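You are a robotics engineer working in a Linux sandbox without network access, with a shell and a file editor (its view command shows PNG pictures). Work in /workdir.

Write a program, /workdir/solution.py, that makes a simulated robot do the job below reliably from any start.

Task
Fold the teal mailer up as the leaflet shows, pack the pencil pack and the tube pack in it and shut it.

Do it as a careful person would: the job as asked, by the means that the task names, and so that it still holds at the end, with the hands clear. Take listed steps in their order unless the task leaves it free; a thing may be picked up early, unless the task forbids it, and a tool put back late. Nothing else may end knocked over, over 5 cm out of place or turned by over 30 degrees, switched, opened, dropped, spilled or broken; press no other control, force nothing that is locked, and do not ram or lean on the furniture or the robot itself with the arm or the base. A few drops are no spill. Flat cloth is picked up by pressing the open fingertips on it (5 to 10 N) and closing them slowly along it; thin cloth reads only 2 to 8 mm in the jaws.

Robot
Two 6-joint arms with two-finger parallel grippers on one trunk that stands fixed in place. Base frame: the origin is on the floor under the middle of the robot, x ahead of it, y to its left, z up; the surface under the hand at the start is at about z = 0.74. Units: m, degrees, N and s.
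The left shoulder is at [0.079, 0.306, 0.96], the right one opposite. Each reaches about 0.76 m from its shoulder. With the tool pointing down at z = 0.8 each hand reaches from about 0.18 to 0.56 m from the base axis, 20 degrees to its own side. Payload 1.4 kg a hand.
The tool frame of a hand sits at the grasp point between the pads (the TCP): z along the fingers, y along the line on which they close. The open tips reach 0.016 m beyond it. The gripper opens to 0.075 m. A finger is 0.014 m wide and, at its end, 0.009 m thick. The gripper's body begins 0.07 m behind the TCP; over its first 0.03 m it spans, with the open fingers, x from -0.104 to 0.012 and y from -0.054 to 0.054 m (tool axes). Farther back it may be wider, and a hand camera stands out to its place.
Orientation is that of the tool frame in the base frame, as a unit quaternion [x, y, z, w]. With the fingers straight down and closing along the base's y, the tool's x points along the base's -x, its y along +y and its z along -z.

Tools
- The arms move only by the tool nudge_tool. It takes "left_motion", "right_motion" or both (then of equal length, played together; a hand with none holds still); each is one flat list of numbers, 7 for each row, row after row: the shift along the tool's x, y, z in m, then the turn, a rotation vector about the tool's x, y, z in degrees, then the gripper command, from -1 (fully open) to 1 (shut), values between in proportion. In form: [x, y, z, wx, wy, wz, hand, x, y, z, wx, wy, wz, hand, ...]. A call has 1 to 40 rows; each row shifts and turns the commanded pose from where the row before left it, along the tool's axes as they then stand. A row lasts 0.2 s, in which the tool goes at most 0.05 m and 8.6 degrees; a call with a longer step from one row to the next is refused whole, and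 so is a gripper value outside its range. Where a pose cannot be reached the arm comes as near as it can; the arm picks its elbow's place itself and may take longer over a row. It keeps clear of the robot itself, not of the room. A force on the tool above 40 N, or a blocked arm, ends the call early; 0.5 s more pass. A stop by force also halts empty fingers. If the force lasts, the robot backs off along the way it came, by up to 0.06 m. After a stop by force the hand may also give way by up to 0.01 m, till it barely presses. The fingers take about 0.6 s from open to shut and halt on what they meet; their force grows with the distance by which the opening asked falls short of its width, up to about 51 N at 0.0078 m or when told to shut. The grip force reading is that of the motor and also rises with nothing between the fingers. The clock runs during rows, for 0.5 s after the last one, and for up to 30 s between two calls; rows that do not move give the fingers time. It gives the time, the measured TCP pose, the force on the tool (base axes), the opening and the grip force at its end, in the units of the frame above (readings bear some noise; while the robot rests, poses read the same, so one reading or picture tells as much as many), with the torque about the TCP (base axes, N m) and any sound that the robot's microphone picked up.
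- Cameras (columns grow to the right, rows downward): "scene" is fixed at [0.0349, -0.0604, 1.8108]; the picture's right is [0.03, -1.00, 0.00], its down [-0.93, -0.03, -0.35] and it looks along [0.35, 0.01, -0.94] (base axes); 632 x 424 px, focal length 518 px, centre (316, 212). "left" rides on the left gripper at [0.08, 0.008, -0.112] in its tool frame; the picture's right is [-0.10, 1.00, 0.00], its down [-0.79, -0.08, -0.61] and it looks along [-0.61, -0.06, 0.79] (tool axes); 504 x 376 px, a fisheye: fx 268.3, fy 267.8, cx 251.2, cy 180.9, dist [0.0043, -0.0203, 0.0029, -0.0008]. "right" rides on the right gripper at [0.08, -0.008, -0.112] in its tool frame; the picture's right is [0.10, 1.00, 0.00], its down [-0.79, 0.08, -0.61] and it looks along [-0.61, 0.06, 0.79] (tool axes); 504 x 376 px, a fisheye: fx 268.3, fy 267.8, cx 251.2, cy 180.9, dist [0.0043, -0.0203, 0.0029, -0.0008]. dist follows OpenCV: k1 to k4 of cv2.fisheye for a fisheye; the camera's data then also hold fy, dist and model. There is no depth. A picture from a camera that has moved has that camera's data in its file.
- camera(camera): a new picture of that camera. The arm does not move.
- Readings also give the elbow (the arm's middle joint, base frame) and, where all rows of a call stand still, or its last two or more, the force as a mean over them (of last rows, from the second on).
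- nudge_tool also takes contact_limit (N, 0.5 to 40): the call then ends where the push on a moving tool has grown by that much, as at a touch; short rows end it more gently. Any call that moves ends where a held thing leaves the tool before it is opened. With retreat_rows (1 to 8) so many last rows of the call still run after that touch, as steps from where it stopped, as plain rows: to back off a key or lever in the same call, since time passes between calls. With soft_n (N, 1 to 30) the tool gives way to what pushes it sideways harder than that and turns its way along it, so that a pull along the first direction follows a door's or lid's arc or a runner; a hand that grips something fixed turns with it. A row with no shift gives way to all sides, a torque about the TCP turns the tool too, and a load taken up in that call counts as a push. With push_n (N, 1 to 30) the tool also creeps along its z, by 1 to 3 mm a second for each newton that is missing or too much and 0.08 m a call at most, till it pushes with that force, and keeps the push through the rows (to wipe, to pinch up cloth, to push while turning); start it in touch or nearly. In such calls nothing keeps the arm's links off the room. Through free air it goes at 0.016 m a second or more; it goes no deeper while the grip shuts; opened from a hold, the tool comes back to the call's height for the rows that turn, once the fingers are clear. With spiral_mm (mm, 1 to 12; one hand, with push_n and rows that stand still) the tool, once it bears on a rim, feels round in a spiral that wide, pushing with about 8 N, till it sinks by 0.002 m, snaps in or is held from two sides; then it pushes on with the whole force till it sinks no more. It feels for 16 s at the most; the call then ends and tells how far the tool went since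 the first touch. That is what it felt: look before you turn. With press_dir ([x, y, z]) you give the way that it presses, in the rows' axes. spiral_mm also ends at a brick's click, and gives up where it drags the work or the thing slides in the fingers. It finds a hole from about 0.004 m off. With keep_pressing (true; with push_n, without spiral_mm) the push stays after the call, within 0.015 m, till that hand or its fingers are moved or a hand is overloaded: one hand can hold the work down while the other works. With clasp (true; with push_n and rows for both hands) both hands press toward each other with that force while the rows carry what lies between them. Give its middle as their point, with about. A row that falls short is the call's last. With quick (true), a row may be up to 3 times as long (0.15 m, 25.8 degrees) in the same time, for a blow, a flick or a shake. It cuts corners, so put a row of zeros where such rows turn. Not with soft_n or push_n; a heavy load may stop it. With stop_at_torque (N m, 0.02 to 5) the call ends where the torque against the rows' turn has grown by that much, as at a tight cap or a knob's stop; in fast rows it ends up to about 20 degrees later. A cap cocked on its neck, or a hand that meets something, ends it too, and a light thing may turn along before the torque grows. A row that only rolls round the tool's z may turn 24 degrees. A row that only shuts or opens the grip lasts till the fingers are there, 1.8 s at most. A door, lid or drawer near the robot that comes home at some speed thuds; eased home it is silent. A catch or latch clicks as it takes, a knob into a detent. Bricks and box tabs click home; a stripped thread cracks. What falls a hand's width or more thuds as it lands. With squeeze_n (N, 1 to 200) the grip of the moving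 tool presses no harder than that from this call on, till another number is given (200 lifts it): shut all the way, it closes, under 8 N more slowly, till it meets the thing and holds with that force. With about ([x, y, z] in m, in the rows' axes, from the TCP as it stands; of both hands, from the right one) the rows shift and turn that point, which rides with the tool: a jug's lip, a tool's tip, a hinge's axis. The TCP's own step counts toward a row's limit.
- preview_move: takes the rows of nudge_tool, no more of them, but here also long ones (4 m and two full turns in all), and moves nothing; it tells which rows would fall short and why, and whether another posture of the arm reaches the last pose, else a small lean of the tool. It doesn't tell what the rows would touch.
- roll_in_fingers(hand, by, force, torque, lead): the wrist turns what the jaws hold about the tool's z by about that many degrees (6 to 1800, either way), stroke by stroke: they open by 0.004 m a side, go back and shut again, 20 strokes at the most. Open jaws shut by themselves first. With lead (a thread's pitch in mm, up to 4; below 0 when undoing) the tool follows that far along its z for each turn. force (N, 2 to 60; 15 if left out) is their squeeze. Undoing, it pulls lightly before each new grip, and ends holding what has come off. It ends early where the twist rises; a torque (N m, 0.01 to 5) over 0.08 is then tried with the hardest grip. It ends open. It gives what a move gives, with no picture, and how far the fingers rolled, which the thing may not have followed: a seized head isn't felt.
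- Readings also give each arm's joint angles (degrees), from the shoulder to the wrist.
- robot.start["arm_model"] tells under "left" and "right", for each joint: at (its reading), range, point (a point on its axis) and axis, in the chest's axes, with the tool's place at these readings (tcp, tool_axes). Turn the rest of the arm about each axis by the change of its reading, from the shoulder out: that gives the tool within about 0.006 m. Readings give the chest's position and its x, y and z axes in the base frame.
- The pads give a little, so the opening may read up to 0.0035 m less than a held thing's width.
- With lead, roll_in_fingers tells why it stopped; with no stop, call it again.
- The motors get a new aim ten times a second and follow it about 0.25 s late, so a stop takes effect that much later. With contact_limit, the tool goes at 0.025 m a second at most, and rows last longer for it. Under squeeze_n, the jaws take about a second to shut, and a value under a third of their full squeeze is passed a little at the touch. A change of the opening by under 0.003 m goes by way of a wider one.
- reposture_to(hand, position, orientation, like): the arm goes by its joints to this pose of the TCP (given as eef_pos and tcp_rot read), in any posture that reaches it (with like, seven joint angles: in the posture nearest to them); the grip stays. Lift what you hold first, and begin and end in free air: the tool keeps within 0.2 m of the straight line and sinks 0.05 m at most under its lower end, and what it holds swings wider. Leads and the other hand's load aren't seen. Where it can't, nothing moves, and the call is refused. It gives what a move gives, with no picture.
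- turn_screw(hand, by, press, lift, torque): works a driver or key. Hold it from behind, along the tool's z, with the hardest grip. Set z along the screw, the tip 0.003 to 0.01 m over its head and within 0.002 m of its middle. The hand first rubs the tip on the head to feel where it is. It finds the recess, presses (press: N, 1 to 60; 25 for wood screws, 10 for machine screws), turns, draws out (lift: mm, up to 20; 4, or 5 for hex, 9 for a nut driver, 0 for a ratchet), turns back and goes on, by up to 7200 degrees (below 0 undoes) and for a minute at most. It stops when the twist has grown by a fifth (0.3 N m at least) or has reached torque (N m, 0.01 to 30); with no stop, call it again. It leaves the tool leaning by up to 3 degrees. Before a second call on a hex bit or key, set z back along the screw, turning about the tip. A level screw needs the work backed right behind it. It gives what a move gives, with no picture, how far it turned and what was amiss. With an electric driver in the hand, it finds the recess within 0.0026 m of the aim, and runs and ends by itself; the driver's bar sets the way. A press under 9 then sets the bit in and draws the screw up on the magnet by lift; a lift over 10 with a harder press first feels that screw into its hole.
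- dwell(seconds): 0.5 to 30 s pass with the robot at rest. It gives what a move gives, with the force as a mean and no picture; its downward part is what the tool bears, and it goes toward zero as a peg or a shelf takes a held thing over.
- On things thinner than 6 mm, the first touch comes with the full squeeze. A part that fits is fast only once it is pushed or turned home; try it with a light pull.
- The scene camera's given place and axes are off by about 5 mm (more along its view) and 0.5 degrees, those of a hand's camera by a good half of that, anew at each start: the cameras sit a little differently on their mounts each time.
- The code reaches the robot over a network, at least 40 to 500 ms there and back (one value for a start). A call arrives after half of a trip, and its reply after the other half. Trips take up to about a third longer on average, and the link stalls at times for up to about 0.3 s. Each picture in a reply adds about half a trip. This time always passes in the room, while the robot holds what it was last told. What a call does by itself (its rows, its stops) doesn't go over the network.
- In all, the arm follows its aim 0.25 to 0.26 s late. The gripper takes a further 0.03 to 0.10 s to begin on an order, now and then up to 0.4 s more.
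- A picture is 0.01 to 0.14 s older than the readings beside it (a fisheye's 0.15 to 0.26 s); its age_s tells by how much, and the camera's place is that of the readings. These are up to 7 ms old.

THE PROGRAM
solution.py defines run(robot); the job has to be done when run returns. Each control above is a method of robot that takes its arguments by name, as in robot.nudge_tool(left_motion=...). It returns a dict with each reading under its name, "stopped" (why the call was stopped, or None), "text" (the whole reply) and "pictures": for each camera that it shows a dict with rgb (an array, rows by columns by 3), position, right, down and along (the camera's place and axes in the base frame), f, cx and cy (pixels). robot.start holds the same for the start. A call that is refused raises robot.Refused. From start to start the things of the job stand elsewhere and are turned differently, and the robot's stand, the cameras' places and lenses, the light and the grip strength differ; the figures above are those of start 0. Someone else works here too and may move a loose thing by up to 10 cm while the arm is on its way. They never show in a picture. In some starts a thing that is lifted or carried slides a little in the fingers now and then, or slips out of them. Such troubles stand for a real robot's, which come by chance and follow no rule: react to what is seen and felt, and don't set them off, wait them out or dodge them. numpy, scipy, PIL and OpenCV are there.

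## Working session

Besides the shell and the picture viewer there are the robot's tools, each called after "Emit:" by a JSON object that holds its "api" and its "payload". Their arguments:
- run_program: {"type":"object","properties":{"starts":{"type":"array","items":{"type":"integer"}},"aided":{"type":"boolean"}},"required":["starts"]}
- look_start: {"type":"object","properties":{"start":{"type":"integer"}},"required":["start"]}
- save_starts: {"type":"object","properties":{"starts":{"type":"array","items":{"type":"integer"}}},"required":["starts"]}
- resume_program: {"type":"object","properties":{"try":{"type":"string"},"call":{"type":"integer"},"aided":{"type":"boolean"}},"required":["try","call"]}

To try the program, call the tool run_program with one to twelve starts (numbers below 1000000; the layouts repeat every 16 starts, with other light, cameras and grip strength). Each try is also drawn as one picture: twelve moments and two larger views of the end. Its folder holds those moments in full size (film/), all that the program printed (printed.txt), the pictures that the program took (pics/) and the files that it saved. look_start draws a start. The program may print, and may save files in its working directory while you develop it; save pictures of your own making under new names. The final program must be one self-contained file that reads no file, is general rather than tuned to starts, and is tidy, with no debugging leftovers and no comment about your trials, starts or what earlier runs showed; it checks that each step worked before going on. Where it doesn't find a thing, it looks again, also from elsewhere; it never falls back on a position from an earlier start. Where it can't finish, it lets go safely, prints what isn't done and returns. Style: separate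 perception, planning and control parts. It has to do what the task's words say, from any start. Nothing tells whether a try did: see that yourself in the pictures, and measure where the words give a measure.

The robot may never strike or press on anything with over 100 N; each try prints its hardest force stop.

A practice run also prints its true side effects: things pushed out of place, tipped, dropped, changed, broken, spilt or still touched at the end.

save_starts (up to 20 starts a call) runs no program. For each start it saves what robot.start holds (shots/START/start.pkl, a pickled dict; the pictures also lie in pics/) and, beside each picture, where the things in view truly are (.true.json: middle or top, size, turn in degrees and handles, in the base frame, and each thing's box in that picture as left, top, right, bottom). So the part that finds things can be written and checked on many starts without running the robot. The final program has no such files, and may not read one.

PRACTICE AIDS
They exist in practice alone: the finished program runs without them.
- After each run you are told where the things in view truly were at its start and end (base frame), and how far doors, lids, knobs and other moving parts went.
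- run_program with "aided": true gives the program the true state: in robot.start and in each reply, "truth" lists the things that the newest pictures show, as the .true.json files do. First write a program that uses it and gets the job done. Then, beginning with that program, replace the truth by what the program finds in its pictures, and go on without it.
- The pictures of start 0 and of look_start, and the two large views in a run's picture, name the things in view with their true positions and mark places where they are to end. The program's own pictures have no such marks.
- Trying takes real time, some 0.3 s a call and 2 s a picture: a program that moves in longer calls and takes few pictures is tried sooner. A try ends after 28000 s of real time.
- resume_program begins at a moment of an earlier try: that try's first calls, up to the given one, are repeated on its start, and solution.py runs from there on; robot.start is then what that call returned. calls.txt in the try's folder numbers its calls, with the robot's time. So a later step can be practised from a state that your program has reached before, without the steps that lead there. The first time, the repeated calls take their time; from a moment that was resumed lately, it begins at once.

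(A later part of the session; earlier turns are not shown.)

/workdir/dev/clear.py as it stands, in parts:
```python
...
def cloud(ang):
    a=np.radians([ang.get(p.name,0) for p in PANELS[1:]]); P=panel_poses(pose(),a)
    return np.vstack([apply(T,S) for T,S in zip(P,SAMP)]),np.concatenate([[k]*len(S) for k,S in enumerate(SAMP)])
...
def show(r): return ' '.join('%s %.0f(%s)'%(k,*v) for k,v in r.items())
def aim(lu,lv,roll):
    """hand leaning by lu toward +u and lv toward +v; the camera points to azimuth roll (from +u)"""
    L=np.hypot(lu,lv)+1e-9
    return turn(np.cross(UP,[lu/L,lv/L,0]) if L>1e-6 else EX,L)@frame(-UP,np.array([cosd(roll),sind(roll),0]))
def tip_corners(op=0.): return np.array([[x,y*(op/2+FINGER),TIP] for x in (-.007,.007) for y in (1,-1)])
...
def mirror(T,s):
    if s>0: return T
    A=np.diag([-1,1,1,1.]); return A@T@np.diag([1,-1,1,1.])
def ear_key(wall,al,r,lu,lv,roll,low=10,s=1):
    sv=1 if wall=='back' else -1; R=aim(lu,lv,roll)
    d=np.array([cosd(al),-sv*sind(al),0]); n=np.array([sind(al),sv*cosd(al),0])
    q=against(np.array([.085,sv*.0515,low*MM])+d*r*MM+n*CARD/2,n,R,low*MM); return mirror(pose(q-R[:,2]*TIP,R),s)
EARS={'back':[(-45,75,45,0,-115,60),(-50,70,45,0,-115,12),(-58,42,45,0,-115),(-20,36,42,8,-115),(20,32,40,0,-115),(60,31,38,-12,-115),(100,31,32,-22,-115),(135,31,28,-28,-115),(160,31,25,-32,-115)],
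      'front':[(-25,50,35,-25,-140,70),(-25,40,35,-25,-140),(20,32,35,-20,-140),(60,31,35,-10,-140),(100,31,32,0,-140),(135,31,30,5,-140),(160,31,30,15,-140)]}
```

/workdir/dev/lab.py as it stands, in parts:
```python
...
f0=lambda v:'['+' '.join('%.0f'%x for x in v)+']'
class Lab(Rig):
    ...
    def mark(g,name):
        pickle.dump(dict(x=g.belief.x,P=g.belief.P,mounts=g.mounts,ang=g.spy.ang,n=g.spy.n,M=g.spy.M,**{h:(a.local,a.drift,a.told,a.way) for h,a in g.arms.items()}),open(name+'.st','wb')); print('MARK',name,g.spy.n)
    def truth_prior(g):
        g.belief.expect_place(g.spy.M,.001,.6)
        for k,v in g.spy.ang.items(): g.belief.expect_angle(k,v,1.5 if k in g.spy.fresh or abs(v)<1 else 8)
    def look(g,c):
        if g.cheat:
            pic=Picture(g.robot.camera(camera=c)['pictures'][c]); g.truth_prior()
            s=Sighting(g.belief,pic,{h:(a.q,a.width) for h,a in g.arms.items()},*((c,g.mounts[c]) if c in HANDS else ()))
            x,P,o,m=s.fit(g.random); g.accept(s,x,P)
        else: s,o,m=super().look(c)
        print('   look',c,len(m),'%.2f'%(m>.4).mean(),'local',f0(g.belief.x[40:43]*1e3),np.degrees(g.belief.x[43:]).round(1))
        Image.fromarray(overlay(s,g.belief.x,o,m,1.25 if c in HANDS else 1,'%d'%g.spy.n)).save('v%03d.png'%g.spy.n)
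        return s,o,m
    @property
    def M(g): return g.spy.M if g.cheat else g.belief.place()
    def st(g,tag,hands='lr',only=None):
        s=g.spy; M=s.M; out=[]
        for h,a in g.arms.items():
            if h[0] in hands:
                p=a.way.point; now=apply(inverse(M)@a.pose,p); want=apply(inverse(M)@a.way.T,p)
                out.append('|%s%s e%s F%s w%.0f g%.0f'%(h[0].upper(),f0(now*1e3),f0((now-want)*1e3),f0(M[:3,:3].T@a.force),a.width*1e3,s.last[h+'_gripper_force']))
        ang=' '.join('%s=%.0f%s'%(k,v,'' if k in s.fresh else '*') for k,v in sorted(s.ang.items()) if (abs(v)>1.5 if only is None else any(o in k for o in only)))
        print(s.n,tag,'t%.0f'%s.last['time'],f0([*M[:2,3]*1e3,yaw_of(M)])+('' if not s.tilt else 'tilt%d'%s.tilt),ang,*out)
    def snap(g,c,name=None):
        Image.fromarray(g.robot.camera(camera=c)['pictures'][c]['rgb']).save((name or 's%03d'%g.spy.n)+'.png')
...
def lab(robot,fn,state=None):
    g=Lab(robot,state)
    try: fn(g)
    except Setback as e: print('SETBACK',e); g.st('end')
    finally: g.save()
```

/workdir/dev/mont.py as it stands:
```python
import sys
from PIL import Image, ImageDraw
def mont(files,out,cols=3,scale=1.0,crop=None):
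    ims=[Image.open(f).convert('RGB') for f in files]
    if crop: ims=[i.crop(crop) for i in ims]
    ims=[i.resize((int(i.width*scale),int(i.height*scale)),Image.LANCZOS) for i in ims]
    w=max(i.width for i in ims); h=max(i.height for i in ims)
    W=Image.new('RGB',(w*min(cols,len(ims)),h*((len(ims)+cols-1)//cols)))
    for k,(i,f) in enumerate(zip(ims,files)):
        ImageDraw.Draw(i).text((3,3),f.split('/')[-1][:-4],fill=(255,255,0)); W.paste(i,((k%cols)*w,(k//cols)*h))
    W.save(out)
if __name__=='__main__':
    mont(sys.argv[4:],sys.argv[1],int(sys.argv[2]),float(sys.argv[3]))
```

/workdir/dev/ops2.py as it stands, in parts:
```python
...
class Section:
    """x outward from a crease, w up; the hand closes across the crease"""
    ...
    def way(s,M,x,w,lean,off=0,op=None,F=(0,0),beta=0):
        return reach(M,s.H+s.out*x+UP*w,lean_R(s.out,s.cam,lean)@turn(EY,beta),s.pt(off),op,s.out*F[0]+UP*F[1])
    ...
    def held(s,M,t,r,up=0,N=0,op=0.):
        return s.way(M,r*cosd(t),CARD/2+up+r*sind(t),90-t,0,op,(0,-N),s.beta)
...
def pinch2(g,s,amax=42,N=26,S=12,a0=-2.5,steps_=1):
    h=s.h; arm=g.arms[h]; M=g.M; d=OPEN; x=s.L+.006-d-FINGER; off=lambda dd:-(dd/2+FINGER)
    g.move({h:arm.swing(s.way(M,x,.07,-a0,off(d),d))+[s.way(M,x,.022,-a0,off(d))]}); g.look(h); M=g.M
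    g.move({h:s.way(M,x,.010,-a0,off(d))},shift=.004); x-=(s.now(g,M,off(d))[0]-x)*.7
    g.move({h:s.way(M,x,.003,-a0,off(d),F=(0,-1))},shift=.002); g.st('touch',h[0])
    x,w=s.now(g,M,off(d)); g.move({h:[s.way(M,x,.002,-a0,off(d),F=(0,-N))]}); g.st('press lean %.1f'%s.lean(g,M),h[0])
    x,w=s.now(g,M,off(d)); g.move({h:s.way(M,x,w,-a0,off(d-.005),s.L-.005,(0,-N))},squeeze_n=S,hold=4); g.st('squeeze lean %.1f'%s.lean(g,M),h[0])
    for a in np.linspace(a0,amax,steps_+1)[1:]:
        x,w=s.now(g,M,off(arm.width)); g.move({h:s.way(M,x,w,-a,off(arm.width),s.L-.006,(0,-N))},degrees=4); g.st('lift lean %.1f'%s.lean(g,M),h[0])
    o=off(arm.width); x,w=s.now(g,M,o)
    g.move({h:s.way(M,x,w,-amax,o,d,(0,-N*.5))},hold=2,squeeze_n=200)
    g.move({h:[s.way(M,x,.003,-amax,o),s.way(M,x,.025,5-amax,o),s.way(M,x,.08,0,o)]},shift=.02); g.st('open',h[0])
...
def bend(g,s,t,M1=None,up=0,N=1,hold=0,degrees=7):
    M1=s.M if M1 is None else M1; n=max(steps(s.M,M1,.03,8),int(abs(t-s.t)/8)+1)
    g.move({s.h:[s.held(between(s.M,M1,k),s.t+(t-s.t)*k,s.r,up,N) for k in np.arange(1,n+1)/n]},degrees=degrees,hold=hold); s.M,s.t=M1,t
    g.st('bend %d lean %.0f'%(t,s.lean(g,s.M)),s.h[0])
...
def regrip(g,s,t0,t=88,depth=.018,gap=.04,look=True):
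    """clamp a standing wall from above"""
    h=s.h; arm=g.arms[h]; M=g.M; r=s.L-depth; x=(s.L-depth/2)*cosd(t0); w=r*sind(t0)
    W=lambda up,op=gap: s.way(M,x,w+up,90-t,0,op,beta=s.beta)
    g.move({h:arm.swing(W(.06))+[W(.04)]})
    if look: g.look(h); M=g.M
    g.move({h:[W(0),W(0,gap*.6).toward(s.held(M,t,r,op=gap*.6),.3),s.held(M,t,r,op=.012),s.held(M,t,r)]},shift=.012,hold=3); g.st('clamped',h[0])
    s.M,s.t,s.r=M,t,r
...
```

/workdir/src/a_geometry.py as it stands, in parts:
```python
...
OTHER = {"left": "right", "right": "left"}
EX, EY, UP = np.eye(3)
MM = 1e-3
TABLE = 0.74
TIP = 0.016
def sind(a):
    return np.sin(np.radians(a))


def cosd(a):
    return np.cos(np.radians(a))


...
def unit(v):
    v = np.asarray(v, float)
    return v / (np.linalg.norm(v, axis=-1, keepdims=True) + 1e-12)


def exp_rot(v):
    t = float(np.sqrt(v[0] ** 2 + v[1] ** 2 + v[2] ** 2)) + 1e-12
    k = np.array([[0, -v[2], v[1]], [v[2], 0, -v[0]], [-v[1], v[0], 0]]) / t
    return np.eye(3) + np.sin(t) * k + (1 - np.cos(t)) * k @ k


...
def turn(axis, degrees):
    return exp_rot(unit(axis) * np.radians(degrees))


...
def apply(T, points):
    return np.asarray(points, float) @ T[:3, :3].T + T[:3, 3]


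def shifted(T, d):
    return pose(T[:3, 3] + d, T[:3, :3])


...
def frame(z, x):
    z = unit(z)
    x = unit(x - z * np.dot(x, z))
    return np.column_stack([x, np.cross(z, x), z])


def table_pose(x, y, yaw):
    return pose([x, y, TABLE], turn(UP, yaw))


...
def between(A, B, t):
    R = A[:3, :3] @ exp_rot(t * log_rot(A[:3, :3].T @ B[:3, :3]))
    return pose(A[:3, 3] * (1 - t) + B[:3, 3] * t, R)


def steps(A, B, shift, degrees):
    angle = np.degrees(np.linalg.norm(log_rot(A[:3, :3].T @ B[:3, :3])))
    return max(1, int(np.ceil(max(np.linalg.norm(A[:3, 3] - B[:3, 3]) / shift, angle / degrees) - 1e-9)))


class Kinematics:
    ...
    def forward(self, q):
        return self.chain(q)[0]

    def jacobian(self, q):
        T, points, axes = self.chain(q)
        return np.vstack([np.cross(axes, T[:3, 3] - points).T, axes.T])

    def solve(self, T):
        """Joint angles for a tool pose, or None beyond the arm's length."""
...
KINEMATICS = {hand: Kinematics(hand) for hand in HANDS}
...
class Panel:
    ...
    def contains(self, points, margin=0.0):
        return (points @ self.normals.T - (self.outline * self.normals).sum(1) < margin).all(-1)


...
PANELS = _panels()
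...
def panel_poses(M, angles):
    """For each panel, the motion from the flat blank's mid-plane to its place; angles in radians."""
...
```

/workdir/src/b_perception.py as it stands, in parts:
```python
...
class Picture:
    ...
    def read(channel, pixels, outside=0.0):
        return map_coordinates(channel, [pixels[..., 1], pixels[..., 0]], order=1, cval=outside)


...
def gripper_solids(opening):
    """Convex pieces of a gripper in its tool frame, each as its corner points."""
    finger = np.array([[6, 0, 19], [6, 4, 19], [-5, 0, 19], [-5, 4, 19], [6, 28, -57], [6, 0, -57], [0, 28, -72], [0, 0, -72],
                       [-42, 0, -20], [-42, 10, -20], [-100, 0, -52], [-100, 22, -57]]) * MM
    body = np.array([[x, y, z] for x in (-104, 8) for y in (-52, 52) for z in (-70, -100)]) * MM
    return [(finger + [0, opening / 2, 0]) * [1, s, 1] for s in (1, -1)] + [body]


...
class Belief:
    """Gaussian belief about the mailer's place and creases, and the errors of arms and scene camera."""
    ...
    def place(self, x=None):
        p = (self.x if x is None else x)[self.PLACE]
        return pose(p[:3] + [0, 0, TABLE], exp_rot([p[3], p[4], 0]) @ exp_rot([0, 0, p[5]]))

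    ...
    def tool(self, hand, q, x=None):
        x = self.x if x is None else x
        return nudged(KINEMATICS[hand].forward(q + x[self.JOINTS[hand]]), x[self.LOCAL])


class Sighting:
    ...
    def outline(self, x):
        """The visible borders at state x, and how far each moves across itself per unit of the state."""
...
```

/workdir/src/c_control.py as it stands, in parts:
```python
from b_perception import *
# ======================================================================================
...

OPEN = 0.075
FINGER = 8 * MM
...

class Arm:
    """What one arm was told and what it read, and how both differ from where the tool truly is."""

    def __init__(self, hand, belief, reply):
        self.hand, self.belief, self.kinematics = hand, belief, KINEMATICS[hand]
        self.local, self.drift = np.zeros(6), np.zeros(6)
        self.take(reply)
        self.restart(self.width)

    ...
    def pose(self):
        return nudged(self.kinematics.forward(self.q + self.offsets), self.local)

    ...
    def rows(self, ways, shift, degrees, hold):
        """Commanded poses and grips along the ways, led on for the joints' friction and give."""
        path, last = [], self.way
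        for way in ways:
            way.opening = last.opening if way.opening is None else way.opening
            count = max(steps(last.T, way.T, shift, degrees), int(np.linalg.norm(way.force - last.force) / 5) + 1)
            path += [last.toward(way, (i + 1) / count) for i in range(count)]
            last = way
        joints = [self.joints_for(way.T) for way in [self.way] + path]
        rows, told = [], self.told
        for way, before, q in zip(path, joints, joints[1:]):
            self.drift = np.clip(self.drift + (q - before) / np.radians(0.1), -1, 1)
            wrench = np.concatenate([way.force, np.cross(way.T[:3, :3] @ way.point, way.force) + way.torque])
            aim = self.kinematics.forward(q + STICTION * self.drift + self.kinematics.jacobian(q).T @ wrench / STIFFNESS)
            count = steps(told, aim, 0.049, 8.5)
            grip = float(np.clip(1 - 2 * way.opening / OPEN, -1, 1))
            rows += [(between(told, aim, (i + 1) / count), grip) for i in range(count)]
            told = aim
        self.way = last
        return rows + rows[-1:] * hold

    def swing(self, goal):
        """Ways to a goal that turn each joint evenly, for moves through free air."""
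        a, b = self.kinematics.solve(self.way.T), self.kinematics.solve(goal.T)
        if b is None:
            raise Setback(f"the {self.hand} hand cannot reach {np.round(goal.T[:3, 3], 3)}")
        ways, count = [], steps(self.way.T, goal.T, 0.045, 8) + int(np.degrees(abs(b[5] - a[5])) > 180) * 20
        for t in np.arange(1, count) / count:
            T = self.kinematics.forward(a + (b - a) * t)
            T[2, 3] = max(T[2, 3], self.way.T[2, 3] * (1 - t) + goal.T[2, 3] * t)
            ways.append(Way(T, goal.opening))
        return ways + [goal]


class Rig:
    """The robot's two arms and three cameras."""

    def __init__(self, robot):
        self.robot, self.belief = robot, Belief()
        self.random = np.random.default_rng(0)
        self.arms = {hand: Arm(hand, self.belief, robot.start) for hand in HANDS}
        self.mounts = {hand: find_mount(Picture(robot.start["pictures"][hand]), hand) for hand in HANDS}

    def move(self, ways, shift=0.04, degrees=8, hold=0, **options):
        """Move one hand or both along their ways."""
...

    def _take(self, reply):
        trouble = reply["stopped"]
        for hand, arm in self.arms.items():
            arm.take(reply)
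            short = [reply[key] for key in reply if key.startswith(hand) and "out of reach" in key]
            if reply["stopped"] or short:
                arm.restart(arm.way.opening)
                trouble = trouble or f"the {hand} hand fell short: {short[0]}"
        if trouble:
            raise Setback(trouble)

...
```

```bash
cd /workdir; cat > src/b2_planning.py <<'EOF'
from b_perception import *
from scipy.spatial import ConvexHull
# ======================================================================================
# Planning
# ======================================================================================

OPEN = 0.075
FINGER = 8 * MM
STIFFNESS = np.array([80, 80, 80, 10, 10, 10.0])
STICTION = np.radians([0.3, 1.0, 0.6, 0.55, 0.5, 0.4])


class Setback(Exception):
    """A step did not go as planned."""


class Way:
    """A true tool pose, the jaws' opening, and the force and torque to exert at a point of the tool."""

    def __init__(self, T, opening=None, force=(0, 0, 0), point=(0, 0, TIP), torque=(0, 0, 0)):
        self.T, self.opening = T, opening
        self.force, self.point, self.torque = (np.array(v, float) for v in (force, point, torque))

    def toward(self, other, t):
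        def mix(a, b):
            return a * (1 - t) + b * t

        point = mix(self.point, other.point)
        R = between(self.T, other.T, t)[:3, :3]
        p = mix(apply(self.T, point), apply(other.T, point)) - R @ point
        return Way(pose(p, R), mix(self.opening, other.opening), mix(self.force, other.force), point,
                   mix(self.torque, other.torque))

    def wrench(self):
        return np.concatenate([self.force, np.cross(self.T[:3, :3] @ self.point, self.force) + self.torque])


def reach(M, p, R, point=(0, 0, TIP), opening=None, force=(0, 0, 0), torque=(0, 0, 0)):
    """The way that puts a point of the tool at p with orientation R, all given in the frame M."""
    return Way(M @ pose(np.asarray(p, float) - R @ point, R), opening, M[:3, :3] @ force, point, M[:3, :3] @ torque)


BALLS = np.array([[0, 0, 9], [92, 0, -123], [-50, 0, -90], [-44, 0, -166]]) * MM


def trunk_gap(T):
    """How far a hand keeps from the robot's own trunk and shoulders."""
    P = apply(T, BALLS)
    gaps = np.hypot(np.maximum(P[:, 0] - 0.153, 0), np.maximum(P[:, 2] - 0.86, 0)) - [0.025, 0.025, 0.07, 0.08]
    return min(gaps.min(), np.hypot(T[0, 3] - 0.06, abs(T[1, 3]) - 0.3) - 0.2)


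def hand_gap(A, B):
    """How far two hands keep from each other."""
    radii = np.array([0.025, 0.025, 0.07, 0.07])
    return (np.linalg.norm(apply(A, BALLS)[:, None] - apply(B, BALLS), axis=2) - radii[:, None] - radii).min()


def comfort(hand, way):
    """The least margin of a way, in degrees to a joint's limit or millimetres to the trunk."""
    kinematics = KINEMATICS[hand]
    margin = kinematics.margin(way.T)
    if margin < 0:
        return margin
    margin = min(margin, trunk_gap(way.T) / MM)
    if way.force.any():
        q = kinematics.solve(way.T)
        q = q + kinematics.jacobian(q).T @ way.wrench() / STIFFNESS
        margin = min(margin, np.degrees(np.minimum(q - kinematics.LOW, kinematics.HIGH - q).min()),
                     trunk_gap(kinematics.forward(q)) / MM)
    return margin


def cuboid(xs, ys, zs):
    return np.array([[x, y, z] for x in xs for y in ys for z in zs]) * MM


FINGER_SOLIDS = [cuboid((-7, 7), (0, 8), (-12, 16)), gripper_solids(0)[0] * [1, 1, 1] - [0, 0, 3 * MM]]
HAND_SOLIDS = [cuboid((-104, 12), (-54, 54), (-70, -100)), cuboid((-85, 0), (-40, 40), (-100, -200)),
               cuboid((0, 85), (-10, 10), (-105, -122)), cuboid((72, 114), (-24, 24), (-98, -145))]
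FINGER_FACES, HAND_FACES = ([ConvexHull(solid).equations for solid in solids] for solids in (FINGER_SOLIDS, HAND_SOLIDS))


def _panel_samples(panel, spacing=12 * MM):
    low, high = panel.outline.min(0), panel.outline.max(0)
    grid = np.array([[u, v, 0] for u in np.arange(low[0], high[0], 2 * spacing) for v in np.arange(low[1], high[1], 2 * spacing)])
    borders = [np.linspace(a, b, int(np.linalg.norm(b - a) / spacing) + 1, endpoint=False)
               for a, b in zip(panel.outline, np.roll(panel.outline, -1, 0))]
    return np.vstack([grid[panel.contains(grid)]] + borders)


PANEL_SAMPLES = [_panel_samples(panel) for panel in PANELS]


def mailer_points(M, angles):
    return np.vstack([apply(T, samples) for T, samples in zip(panel_poses(M, angles), PANEL_SAMPLES)])


def room_gap(T, opening, points):
    """How far a hand keeps from the table and from these points."""
    local = (points - T[:3, 3]) @ T[:3, :3]
    folded = np.column_stack([local[:, 0], abs(local[:, 1]) - opening / 2, local[:, 2]])
    gaps = [(X @ faces[:, :3].T + faces[:, 3]).max(1).min()
            for X, solids in ((folded, FINGER_FACES), (local, HAND_FACES)) for faces in solids]
    finger = np.vstack(FINGER_SOLIDS) + [0, opening / 2, 0]
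    corners = np.vstack(HAND_SOLIDS + [finger, finger * [1, -1, 1]])
    return min(*gaps, apply(T, corners)[:, 2].min() - TABLE)


def raised(hand, T, lift):
    """A reachable pose this much above T, leaning toward the shoulder as far as it must."""
    p = T[:3, 3] + UP * lift
    home = unit((KINEMATICS[hand].shoulder - p) * [1, 1, 0])
    tilt = np.cross(T[:3, 2], -UP)
    upright = exp_rot(unit(tilt) * np.arccos(np.clip(-T[2, 2], -1, 1))) @ T[:3, :3]
    easy = pose(p, turn(np.cross(UP, home), 35) @ upright)
    options = [between(pose(p, T[:3, :3]), easy, t) for t in np.linspace(0, 1, 7)]
    return next((S for S in options if comfort(hand, Way(S)) > 8), None)


def line(A, B):
    count = steps(A, B, 0.025, 8)
    return [between(A, B, (k + 1) / count) for k in range(count)]


def swing(hand, A, B):
    """Poses from A to B that turn each joint evenly and do not dip."""
    kinematics = KINEMATICS[hand]
    a, b = kinematics.solve(A), kinematics.solve(B)
    count = max(steps(A, B, 0.04, 8), int(np.degrees(abs(b - a).max()) / 8) + 1)
    poses = []
    for t in np.arange(1, count + 1) / count:
        T = kinematics.forward(a + (b - a) * t)
        high = shifted(T, UP * max(A[2, 3] * (1 - t) + B[2, 3] * t - T[2, 3], 0))
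        poses.append(high if kinematics.margin(high) > 3 else T)
    return poses


def route(hand, start, goal, points, other):
    """Ways through free air from start to goal, clear of the points and of the other hand's pose."""
    if KINEMATICS[hand].margin(goal.T) < 0:
        raise Setback(f"the {hand} hand cannot reach {np.round(goal.T[:3, 3], 3)}")

    def gap(T, opening):
        return min(room_gap(T, opening, points), hand_gap(T, other) + 0.02, trunk_gap(T) + 0.02)

    opening = max(start.opening, goal.opening)
    ends = [(way.T[:3, 3], gap(way.T, way.opening)) for way in (start, goal)]
    best = (-np.inf, None)
    for height in np.arange(0.74, 1.07, 0.04):
        A, B = (raised(hand, way.T, max(height - way.T[2, 3], 0)) if height > way.T[2, 3] else way.T for way in (start, goal))
        if A is None or B is None:
            continue
        ways = [Way(T, start.opening) for T in line(start.T, A)] + [Way(T, opening) for T in swing(hand, A, B)]
        ways += [Way(T, goal.opening) for T in line(B, goal.T)]
        slack = min(min(gap(way.T, way.opening) - min(0.03, *(g + 0.3 * np.linalg.norm(way.T[:3, 3] - p) for p, g in ends)),
                        KINEMATICS[hand].margin(way.T)) for way in ways)
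        if slack > best[0]:
            best = (slack, ways)
        if slack > -2 * MM:
            break
    if best[0] < -0.03:
        raise Setback(f"the {hand} hand finds no free way to {np.round(goal.T[:3, 3], 3)}")
    return best[1][:-1] + [goal]
EOF
python3 - <<'EOF'
s=open('src/c_control.py').read()
a=s.index('OPEN = 0.075'); b=s.index('class Arm:')
s=s[:a]+'\n'+s[b:]
s=s.replace('from b_perception import *','from b2_planning import *')
s=s.replace('''            wrench = np.concatenate([way.force, np.cross(way.T[:3, :3] @ way.point, way.force) + way.torque])
''','').replace('.T @ wrench /','.T @ way.wrench() /')
a=s.index('    def swing(self, goal):'); b=s.index('class Rig:')
s=s[:a].rstrip()+'\n\n\n'+s[b:]
s=s.replace('''    def _take(self, reply):''','''    def obstacles(self):
        return mailer_points(self.belief.place(), self.belief.x[Belief.ANGLES])

    def route(self, hand, goal):
        arm = self.arms[hand]
        goal.opening = arm.way.opening if goal.opening is None else goal.opening
        return route(hand, arm.way, goal, self.obstacles(), self.arms[OTHER[hand]].pose)

    def _take(self, reply):''')
open('src/c_control.py','w').write(s)
import re
for f in ('dev/ops.py','dev/ops2.py','solution.py'):
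    s=open(f).read()
    s=re.sub(r"g\.arms\[([^\]]+)\]\.swing\(",r"g.route(\1,",s).replace('arm.swing(','g.route(h,')
    open(f,'w').write(s)
s=open('dev/lab.py').read()
s=s.replace('''    @property
    def M(g)''','''    def obstacles(g):
        if g.cheat: g.truth_prior()
        return super().obstacles()
    @property
    def M(g)''')
open('dev/lab.py','w').write(s)
EOF
cat > /tmp/t.py <<'EOF'
import sys,time; sys.path.insert(0,'/workdir/dev')
from clear import *
ang={'front':66,'back':88,'lid':-42,'tuck':11,'back ear+':-43,'back ear-':-43}; M=table_pose(.381,-.038,180)
P=mailer_points(M,np.radians([ang.get(p.name,0) for p in PANELS[1:]])); print(len(P))
s=Section('front','right',-1,-.03,0); t=time.time()
r=route('right',Way(pose([.3,-.36,.93],frame(-UP,-EX)),0.07),s.way(M,.02,.095,2,0,.04),P,pose([.3,.36,.93],frame(-UP,-EX))); print(time.time()-t)
for w in r: print(f0(w.T[:3,3]*1e3),'%.0f'%(room_gap(w.T,w.opening,P)*1e3),end=';')
EOF
python3 /tmp/t.py
```

```text
611
0.15874505043029785
[300 -360 955] 118;[300 -360 980] 129;[324 -334 983] 102;[346 -303 986] 72;[364 -269 988] 56;[378 -231 989] 56;[387 -190 989] 55;[392 -147 988] 51;[390 -102 987] 47;[383 -57 985] 78;[370 -11 983] 97;[351 34 980] 119;[351 34 958] 117;[351 34 937] 107;[351 34 915] 101;[351 34 894] 81;[351 34 872] 61;[351 34 851] 40;
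```

Emit:
{"api": "resume_program", "payload": {"try": "047_start11", "call": 69, "aided": true}}

```text
start 11: the program ran to its end; ended at 207 s after 33 calls; force stops 0; side effects: mailer is still touched; mailer left dust is still touched; mailer left back ear is still touched; picture: runs/049_start11/film.png
truly, at the start (base frame, m): teal mailer middle [0.42, -0.096, 0.741], turned -115.0 degrees; pencil pack middle [0.562, 0.269, 0.748], turned -137.0 degrees; teal mailer inside top [0.424, -0.098, 0.743], turned -115.0 degrees; tube pack middle [0.618, -0.369, 0.748], turned 166.0 degrees; teal mailer right inner wall middle [0.343, -0.26, 0.741], turned to -0.0 degrees (shut 90.0, open 0.0); teal mailer right wall top middle [0.356, -0.232, 0.741], turned to -0.0 degrees (shut 90.0, open 0.0); teal mailer right outer wall middle [0.37, -0.202, 0.741], turned to -0.0 degrees (shut 90.0, open 0.0); teal mailer right back ear middle [0.446, -0.227, 0.741], turned to 0.0 degrees (shut 90.0, open 0.0); teal mailer right front ear middle [0.303, -0.159, 0.741], turned to -0.0 degrees (shut 90.0, open 0.0); teal mailer right lid wing middle [0.523, -0.253, 0.741], turned to 0.0 degrees (shut 90.0, open 0.0)
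truly, at the end (base frame, m): teal mailer middle [0.412, 0.007, 0.741], turned -91.0 degrees; pencil pack middle [0.562, 0.269, 0.748], turned -137.0 degrees; teal mailer inside top [0.416, 0.007, 0.743], turned -91.0 degrees; tube pack middle [0.618, -0.369, 0.748], turned 166.0 degrees; teal mailer back wall middle [0.484, 0.006, 0.763], turned to 46.5 degrees (shut 90.0, open 0.0); teal mailer right front ear middle [0.368, -0.086, 0.775], turned to 67.4 degrees (shut 90.0, open 0.0); teal mailer left outer wall middle [0.414, 0.125, 0.742], turned to 0.3 degrees (shut 90.0, open 0.0); teal mailer left back ear middle [0.486, 0.114, 0.76], turned to -5.8 degrees (shut 90.0, open 0.0); teal mailer right back ear middle [0.47, -0.095, 0.772], turned to 42.4 degrees (shut 90.0, open 0.0); teal mailer right outer wall middle [0.41, -0.11, 0.741], turned to 0.0 degrees (shut 90.0, open 0.0); teal mailer right wall top middle [0.41, -0.143, 0.742], turned to 0.1 degrees (shut 90.0, open 0.0); teal mailer front wall middle [0.35, 0.008, 0.768], turned to 68.6 degrees (shut 90.0, open 0.0); teal mailer left front ear middle [0.351, 0.116, 0.767], turned to -2.0 degrees (shut 90.0, open 0.0); teal mailer right inner wall middle [0.409, -0.174, 0.742], turned to 0.1 degrees (shut 90.0, open 0.0); teal mailer left wall top middle [0.414, 0.157, 0.742], turned to 0.3 degrees (shut 90.0, open 0.0); teal mailer lid middle [0.553, 0.005, 0.778], turned to -52.9 degrees (shut 90.0, open 0.0)
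truly, parts that move: teal mailer right inner wall turns from 90 (shut) to 0 (open) degrees: -0 at the start, -0 to 0.1 on the way, 0.1 at the end; teal mailer right wall top turns from 90 (shut) to 0 (open) degrees: -0 at the start, -0 to 0.1 on the way, 0.1 at the end; teal mailer right outer wall turns from 90 (shut) to 0 (open) degrees: -0 at the start, -1.5 to 0.1 on the way, 0 at the end; teal mailer right back ear turns from 90 (shut) to 0 (open) degrees: 0 at the start, -42.9 to 82.6 on the way, 42.4 at the end; teal mailer right front ear turns from 90 (shut) to 0 (open) degrees: -0 at the start, -2 to 127.7 on the way, 67.4 at the end; teal mailer right lid wing turns from 90 (shut) to 0 (open) degrees: 0 at the start, 0 to 1.2 on the way, 1.1 at the end; teal mailer tuck flap turns from 90 (shut) to 0 (open) degrees: 11 at the start, 11 to 11 on the way, 11 at the end; teal mailer lid turns from 90 (shut) to 0 (open) degrees: -42.2 at the start, -73 to -42.2 on the way, -52.9 at the end
front ear-=-2 lid=-54 wing+=1 wing-=-3* |R[101 95 16] e[2 2 -1] F[1 4 -0] w0 g37
85 back -20 t183 [411 2 -93] back=50 back ear+=9 back ear-=-7 front=78 front ear+=-2* front ear-=-2 lid=-54 wing+=1 wing-=-3* |R[116 78 16] e[1 3 -2] F[0 -2 1] w0 g37
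86 back 20 t184 [411 2 -93] back=50 back ear+=33 back ear-=-7 front=78 front ear+=-2 front ear-=-2 lid=-54* wing+=1 wing-=-3* |R[119 53 15] e[1 3 -2] F[-0 4 -1] w0 g37
87 back 60 t185 [411 2 -93] back=50 back ear+=56 back ear-=-7 front=78 front ear+=-2 front ear-=-2 lid=-54* wing+=1 wing-=-3* |R[111 35 14] e[2 5 -1] F[1 1 -1] w0 g37
88 back 100 t187 [411 2 -93] back=50 back ear+=67 back ear-=-7 front=78 front ear+=-2 front ear-=-2 lid=-54* wing+=1 wing-=-3* |R[93 19 11] e[4 -0 -4] F[2 0 0] w0 g37
89 back 135 t188 [411 3 -93] back=49 back ear+=79 back ear-=-6 front=78 front ear+=-2 front ear-=-2 lid=-54* wing+=1 wing-=-3* |R[84 20 11] e[13 -3 -5] F[6 -1 4] w0 g37
90 back 160 t189 [412 7 -91] back=47 back ear+=83 back ear-=-6 front=77 front ear+=-2 front ear-=-2 lid=-53 wing+=1* wing-=-3* |R[81 22 10] e[16 -7 -7] F[7 -5 6] w0 g36
92 off t192 [412 7 -91] back=47 back ear+=42 back ear-=-6 front=77 front ear+=-2 front ear-=-2 lid=-53 tuck=11* wing-=-3* |R[121 -6 76] e[0 0 1] F[-2 1 -0] w0 g37
   look right 204 0.94 local [-1 2 -0] [-0.3 -0.   0.1]
95 front -25 t198 [412 7 -91] back=46 back ear+=42* back ear-=-6 front=77 front ear+=-2 front ear-=-2 lid=-53 wing+=1* wing-=-2 |R[116 -80 13] e[-1 -1 -3] F[0 0 2] w0 g37
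96 front 20 t199 [412 7 -91] back=46 back ear+=42 back ear-=-6 front=77 front ear+=14 front ear-=-2 lid=-53 wing+=1* wing-=-2* |R[119 -57 12] e[1 -6 -5] F[-0 -2 1] w0 g37
97 front 60 t200 [412 7 -91] back=46 back ear+=42 back ear-=-6 front=84 front ear+=45 front ear-=-2 lid=-53 wing+=1* wing-=-2* |R[110 -39 11] e[2 -9 -5] F[1 -4 1] w0 g37
98 front 100 t201 [412 7 -91] back=46 back ear+=42 back ear-=-6 front=90 front ear+=88 front ear-=-2 lid=-53 wing+=1* wing-=-2* |R[93 -30 10] e[4 -11 -5] F[1 -3 1] w0 g37
99 front 135 t202 [412 7 -91] back=46 back ear+=42 back ear-=-6 front=77 front ear+=120 front ear-=-2 lid=-53 wing+=1* wing-=-2* |R[72 -22 12] e[3 1 -3] F[3 -2 1] w0 g37
100 front 160 t204 [412 7 -91] back=46 back ear+=46 back ear-=-6 front=72 front ear+=128 front ear-=-2 lid=-53 wing+=1* wing-=-2* |R[67 -28 18] e[8 3 3] F[4 -3 3] w0 g36
102 off t207 [412 7 -91] back=46 back ear+=42 back ear-=-6 front=69 front ear+=67 front ear-=-2 lid=-53 tuck=11* |R[115 1 75] e[-0 -0 -0] F[-1 0 -1] w0 g37
MARK ears 102
```

```bash
cd /workdir/runs/049_start11; head -14 printed.txt | cut -c1-260; ls; python3 ../../dev/mont.py /tmp/m.png 3 0.8 film/0[1-5]*.png v0*.png | head
```

```text
   look right 160 0.84 local [1 -1 0] [-0.  -0.   0.1]
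72 clamped t154 [383 -37 -180]tilt2 back=84 back ear+=-42 back ear-=-42 front=86 front ear+=-2 front ear-=-2 lid=-44 tuck=11* |R[31 -51 36] e[-1 1 -1] F[-2 -1 1] w2 g51
73 bend 92 lean -2 t160 [401 4 -90]tilt3 back=84 back ear+=-42 back ear-=-42 front=89 front ear+=-2 front ear-=-2 lid=-44 tuck=11* |R[34 -50 39] e[0 2 -1] F[-2 2 -1] w2 g51
74 opened t161 [401 4 -90] back=84 back ear+=-42 back ear-=-42 front=78 front ear+=-2 front ear-=-2 lid=-44 tuck=11* |R[37 -53 32] e[3 -1 -5] F[1 -2 0] w30 g0
75 off t162 [401 4 -90] back=84 back ear+=-42 back ear-=-42 front=78 front ear+=-2 front ear-=-2 lid=-44 tuck=11* |R[34 -48 86] e[-0 1 -1] F[-0 1 -0] w30 g0
   look left 211 0.91 local [-1 -2 1] [ 0.4 -0.1  0. ]
80 hold t174 [411 2 -93] back=51 back ear+=-7 back ear-=-7 front=78 front ear+=-2 front ear-=-2 lid=-54 tuck=11* wing-=-3 |L[-49 20 -4] e[-2 32 -7] F[1 3 14] w0 g33
MARK canon 80
   look right 137 0.93 local [0 1 2] [-0.2  0.1  0. ]
83 back -50 t180 [411 2 -93] back=51 back ear+=-7 back ear-=-7 front=78 front ear+=-2* front ear-=-2 lid=-54 wing+=1 wing-=-3* |R[122 109 18] e[-1 -3 -1] F[-0 -1 2] w0 g37
84 back -58 t182 [411 2 -93] back=50 back ear+=-3 back ear-=-7 front=78 front ear+=-2* front ear-=-2 lid=-54 wing+=1 wing-=-3* |R[101 95 16] e[2 2 -1] F[1 4 -0] w0 g37
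85 back -20 t183 [411 2 -93] back=50 back ear+=9 back ear-=-7 front=78 front ear+=-2* front ear-=-2 lid=-54 wing+=1 wing-=-3* |R[116 78 16] e[1 3 -2] F[0 -2 1] w0 g37
86 back 20 t184 [411 2 -93] back=50 back ear+=33 back ear-=-7 front=78 front ear+=-2 front ear-=-2 lid=-54* wing+=1 wing-=-3* |R[119 53 15] e[1 3 -2] F[-0 4 -1] w0 g37
87 back 60 t185 [411 2 -93] back=50 back ear+=56 back ear-=-7 front=78 front ear+=-2 front ear-=-2 lid=-54* wing+=1 wing-=-3* |R[111 35 14] e[2 5 -1] F[1 1 -1] w0 g37
calls.txt
canon.st
ears.st
film
film.png
log.pkl
pics
printed.txt
s091.png
s101.png
solution.py
v071.png
v078.png
v082.png
v094.png
```

View /tmp/m.png

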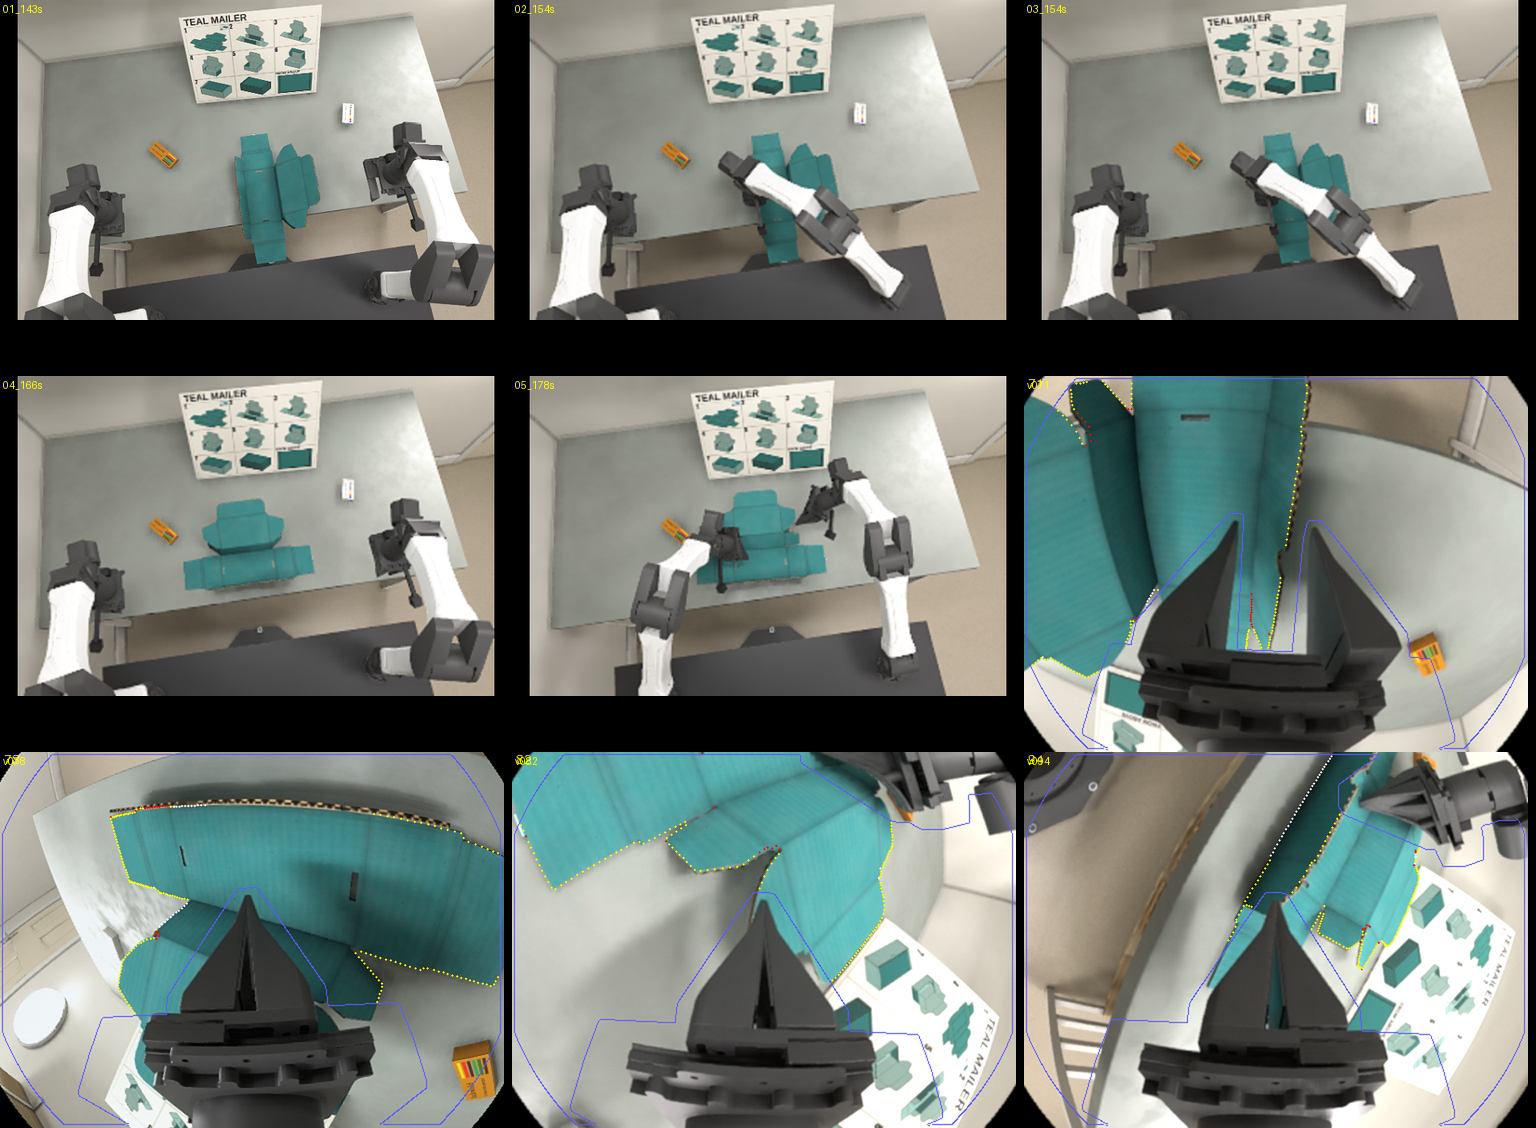

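```bash
cd /workdir; cat > /tmp/fr.py <<'EOF'
import sys,glob,pickle; sys.path.insert(0,'/workdir/dev')
from lab import *
D=[]
for f in sorted(glob.glob('runs/0[34]*/log.pkl')):
    try: L=pickle.load(open(f,'rb'))['flex']
    except Exception: continue
    last={}
    for h,told,read,W,drift,F in L:
        K=KINEMATICS[h]; a,b=K.solve(told),K.solve(read)
        if a is None or b is None: continue
        if h in last and np.abs(last[h][0]-a).max()<1e-6: continue
        mv=np.degrees(a-last[h][0]) if h in last else np.zeros(6); last[h]=(a,)
        if np.abs(F).max()>0: continue
        D.append((int(f[5:8]),f.split('start')[1].split('/')[0],h,np.degrees(a-b),drift,b,mv,K.jacobian(b).T@W))
print(len(D))
import matplotlib; matplotlib.use('Agg'); import matplotlib.pyplot as plt
EOF
python3 /tmp/fr.py 2>&1 | tail -2
cat >> /tmp/fr.py <<'EOF'
EOF
sed -i '$d' /tmp/fr.py; cat >> /tmp/fr.py <<'EOF'
import collections
for key in sorted({(d[1],d[2]) for d in D}):
    S=[d for d in D if (d[1],d[2])==key]
    if len(S)<12: continue
    E=np.array([d[3] for d in S]); dr=np.array([d[4] for d in S]); print(key,len(S))
    for j in range(6):
        print('  j%d'%j,' '.join('%s: n%d q %s'%(s,(dr[:,j]*s>.9).sum(),np.percentile(E[dr[:,j]*s>.9,j],[10,30,50,70,90]).round(2)) for s in (1,-1) if (dr[:,j]*s>.9).sum()>2))
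EOF
python3 /tmp/fr.py
```

```text
    ^^^^^^^^^^^^^^^^^
ModuleNotFoundError: No module named 'matplotlib'
128
('11', 'left') 18
  j0 1: n6 q [0.12 0.2  0.27 0.3  0.32] -1: n4 q [-0.07 -0.06 -0.05 -0.04 -0.02]
  j1 1: n3 q [0.74 0.76 0.78 0.84 0.89] -1: n7 q [-0.99 -0.89 -0.84 -0.5  -0.46]
  j2 1: n7 q [0.07 0.11 0.12 0.28 0.46] -1: n3 q [-1.18 -1.14 -1.1  -1.04 -0.98]
  j3 1: n7 q [0.64 0.7  0.77 0.8  0.88] -1: n3 q [-0.71 -0.54 -0.37 -0.2  -0.02]
  j4 1: n7 q [-0.31 -0.26  0.43  0.43  0.54] -1: n3 q [-0.6  -0.52 -0.43 -0.28 -0.14]
  j5 1: n4 q [0.48 0.49 0.57 0.66 0.71] -1: n4 q [-0.36 -0.33 -0.32 -0.31 -0.3 ]
('11', 'right') 84
  j0 1: n40 q [-0.01  0.05  0.19  0.3   0.57] -1: n42 q [-0.53 -0.37 -0.33 -0.24 -0.14]
  j1 1: n43 q [0.51 0.74 0.84 0.97 1.38] -1: n41 q [-1.17 -0.95 -0.79 -0.58 -0.46]
  j2 1: n48 q [-0.05  0.12  0.29  0.38  0.78] -1: n34 q [-1.21 -1.02 -0.7  -0.53 -0.22]
  j3 1: n39 q [-0.45  0.09  0.58  0.78  1.05] -1: n45 q [-1.82 -0.53 -0.35 -0.03  0.42]
  j4 1: n42 q [-0.84 -0.15  0.19  0.36  0.49] -1: n38 q [-1.17 -0.64 -0.54 -0.43 -0.29]
  j5 1: n50 q [0.03 0.18 0.34 0.52 0.99] -1: n34 q [-0.91 -0.77 -0.61 -0.47 -0.17]
('6', 'right') 25
  j0 -1: n24 q [-0.51 -0.44 -0.38 -0.35 -0.19]
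  j1 1: n13 q [0.93 1.04 1.13 1.4  2.04] -1: n12 q [-1.16 -1.04 -0.87 -0.74 -0.58]
  j2 1: n25 q [-0.07  0.21  0.33  0.52  0.78]
  j3 -1: n25 q [-1.   -0.86 -0.73 -0.45 -0.16]
  j4 -1: n25 q [-0.73 -0.62 -0.55 -0.47 -0.35]
  j5 -1: n24 q [-0.59 -0.52 -0.45 -0.32 -0.28]
```

```bash
cd /workdir; python3 - <<'EOF'
s=open('src/b2_planning.py').read()
s=s.replace("STICTION = np.radians([0.3, 1.0, 0.6, 0.55, 0.5, 0.4])","STICTION = np.radians([0.28, 0.88, 0.53, 0.52, 0.42, 0.45])\nSAG = np.radians([0, 0, -0.22, 0.08, -0.05, 0])")
open('src/b2_planning.py','w').write(s)
s=open('src/c_control.py').read()
s=s.replace("q + STICTION * self.drift","q + SAG + STICTION * self.drift")
open('src/c_control.py','w').write(s)
EOF
cat >> dev/clear.py <<'EOF'
def side_point(a1,a2,a3,rho):
    D=lambda a:np.array([cosd(a),0,sind(a)]); a=a1+a2+a3
    return np.array([.088,0,CARD/2])+.0583*D(a1)+.0067*D(a1+a2)+rho*MM*D(a)+CARD/2*D(a-90),D(a-90)
def side_key(a1,a2,a3,rho,lu,gap,v=-10,lv=-12,s=1):
    """inner finger's tip on the inner wall's outer face"""
    p,n=side_point(a1,a2,a3,rho); R=turn(EY,lu)@aim(0,lv,-90); sg=np.sign(R[0,1])
    c=np.array([[0,-sg*(gap*MM/2+y),TIP] for y in (0,FINGER)]); k=(c@R.T@n).argmin()
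    return mirror(pose(p+[0,v*MM,0]-R@c[k],R),s)
SIDEK=[(8,5,3,32,42,0),(30,14,10,30,40,0),(60,20,15,28,38,20),(88,25,18,28,35,42),(90,35,32,28,35,45),(90,45,45,28,35,45),(90,57,57,28,27,39),(90,68,68,28,18,31),(90,82,82,28,6,18),(90,90,90,28,0,10)]
def front_hold(u,tilt,s=1,low=3.5):
    R=aim(-tilt,0,180); c=(tip_corners(.003)-[0,0,TIP])@R.T
    return mirror(pose(np.array([-u*MM,-.0515,low*MM-c[:,2].min()])-R[:,2]*TIP,R),s)
EOF
cat > /tmp/e2.py <<'EOF'
import sys; sys.path.insert(0,'/workdir/dev')
from clear import *
M=table_pose(.40,0,-90)
base={'front':90,'back':85,'lid':-43,'tuck':11,'back ear+':90,'front ear+':90,'back ear-':-43}
Hs=[front_hold(u,t) for u,t in ((45,20),(60,20),(60,30),(60,40))]
for H in Hs: print('hold %.0f'%comfort('left',Way(M@H,0,-UP*12)),show(gaps(H,.004,cloud(base))))
for k in SIDEK:
    T=side_key(*k); C=cloud({**base,'outer+':k[0],'top+':k[1],'inner+':k[2]})
    print(k,'%.0f'%comfort('right',Way(M@T)),show(gaps(T,k[5]*MM,C)),f0([hand_gap(T,H)*1e3 for H in Hs]))
base.update({'back ear+':-43,'front ear+':0})
for wall in EARS:
    for k in EARS[wall]:
        T=ear_key(wall,*k); print(wall,k,f0([hand_gap(T,H)*1e3 for H in Hs]))
EOF
python3 /tmp/e2.py
```

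```text
hold 61 tip 0(floor) finger 0(front) body 19(front ear-) cam 43(front ear-)
hold 59 tip 0(front) finger 0(front) body 20(front ear-) cam 48(front ear-)
hold 51 tip 0(front) finger 0(front) body 17(front ear-) cam 43(inner-)
hold 46 tip 0(front) finger 0(front) body 14(front ear-) cam 21(inner-)
(8, 5, 3, 32, 42, 0) 46 tip -5(inner+) finger -5(inner+) body 38(table) cam 62(table) [159 173 192 210]
(30, 14, 10, 30, 40, 0) 50 tip 0(inner+) finger -3(inner+) body 51(inner+) cam 79(inner+) [125 139 159 178]
(60, 20, 15, 28, 38, 20) 53 tip 2(inner+) finger 6(inner+) body 57(inner+) cam 85(inner+) [85 99 119 138]
(88, 25, 18, 28, 35, 42) 54 tip 0(inner+) finger 7(inner+) body 61(wing+) cam 99(inner+) [50 64 84 102]
(90, 35, 32, 28, 35, 45) 55 tip 1(inner+) finger 6(inner+) body 47(wing+) cam 100(inner+) [38 51 70 88]
(90, 45, 45, 28, 35, 45) 55 tip 2(outer+) finger 5(inner+) body 35(wing+) cam 90(top+) [40 53 71 88]
(90, 57, 57, 28, 27, 39) 58 tip 2(outer+) finger 4(inner+) body 32(wing+) cam 84(outer+) [35 49 68 87]
(90, 68, 68, 28, 18, 31) 63 tip 2(inner+) finger 2(outer+) body 30(wing+) cam 80(outer+) [23 36 55 74]
(90, 82, 82, 28, 6, 18) 61 tip 1(inner+) finger 1(outer+) body 32(wing+) cam 77(outer+) [7 20 38 57]
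(90, 90, 90, 28, 0, 10) 56 tip 0(inner+) finger 0(inner+) body 33(lid) cam 76(outer+) [-1 12 30 49]
back (-45, 75, 45, 0, -115, 60) [146 157 172 188]
back (-50, 70, 45, 0, -115, 12) [147 161 179 193]
back (-58, 42, 45, 0, -115) [119 133 152 166]
back (-20, 36, 42, 8, -115) [128 139 155 169]
back (20, 32, 40, 0, -115) [117 129 145 161]
back (60, 31, 38, -12, -115) [100 113 130 146]
back (100, 31, 32, -22, -115) [70 84 104 122]
back (135, 31, 28, -28, -115) [46 59 77 96]
back (160, 31, 25, -32, -115) [30 43 61 79]
front (-25, 50, 35, -25, -140, 70) [77 92 111 131]
front (-25, 40, 35, -25, -140) [92 105 123 138]
front (20, 32, 35, -20, -140) [91 104 123 137]
front (60, 31, 35, -10, -140) [82 96 114 129]
front (100, 31, 32, 0, -140) [53 67 86 106]
front (135, 31, 30, 5, -140) [31 45 63 83]
front (160, 31, 30, 15, -140) [25 38 57 76]
```

```bash
cd /workdir; cat >> dev/clear.py <<'EOF'
def ear_way(M,wall,k,s,F=0):
    sv=1 if wall=='back' else -1; n=np.array([s*sind(k[0]),sv*cosd(k[0]),0])
    return Way(M@ear_key(wall,*k[:5],*(k[5:] or (14,)),s=s),0,-F*(M[:3,:3]@n))
def ear_stroke(g,h,wall,s,only=('back','front','lid')):
    K=EARS[wall]; M=g.M
    g.move({h:g.route(h,ear_way(M,wall,K[0],s))}); g.look(h); M=g.M
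    n=3 if wall=='back' else 2
    g.move({h:[ear_way(M,wall,k,s) for k in K[1:n]]},shift=.015); g.st('at',h[0],only)
    g.move({h:[ear_way(M,wall,k,s,.8) for k in K[n:-3]]},shift=.012); g.st('mid',h[0],only)
    for k in K[-3:]: g.move({h:ear_way(M,wall,k,s,1.2)},shift=.012); g.st('%s %d'%(wall,k[0]),h[0],only)
    g.move({h:[ear_way(M,wall,k,s) for k in (K[-2],K[-3],(60,36,*K[-3][2:5]),(60,55,*K[-3][2:5],70))]},shift=.015); g.st('off',h[0],only)
EARS['back'][:3]=[(-45,75,45,0,-115,60),(-50,70,45,0,-115,14),(-56,43,45,0,-115,12)]
EARS['front'][-1]=(165,31,28,15,-140)
EOF
cat > solution.py <<'EOF'
import sys; sys.path.insert(0,'/workdir/dev')
from clear import *
MC=table_pose(.40,0,-90)
def hold(M,op,N=0,low=3.5,up=0): return Way(shifted(M@front_hold(58,25,-1,low),UP*up),op,-UP*N)
def job(g):
    s=Section('front','right',-1,-.03,0); regrip(g,s,g.spy.ang['front'],depth=.022)
    bend(g,s,90,MC,up=.001,N=0); g.move({'right':s.held(MC,90,s.r,op=.035)},hold=1); M=g.M
    g.move({'right':[hold(M,.035,0,20),hold(M,.035,0,7)]},shift=.012); g.st('astride','r')
    g.move({'right':hold(M,0,0,6)},hold=3); g.move({'right':hold(M,0,10)}); g.st('hold','r'); g.mark('canon')
    for wall in ('back','front'): ear_stroke(g,'left',wall,-1)
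    g.snap('scene'); g.mark('ears')
def run(robot): lab(robot,job,'/workdir/runs/047_start11/walls.st')
EOF
```

```text
(no output)
```

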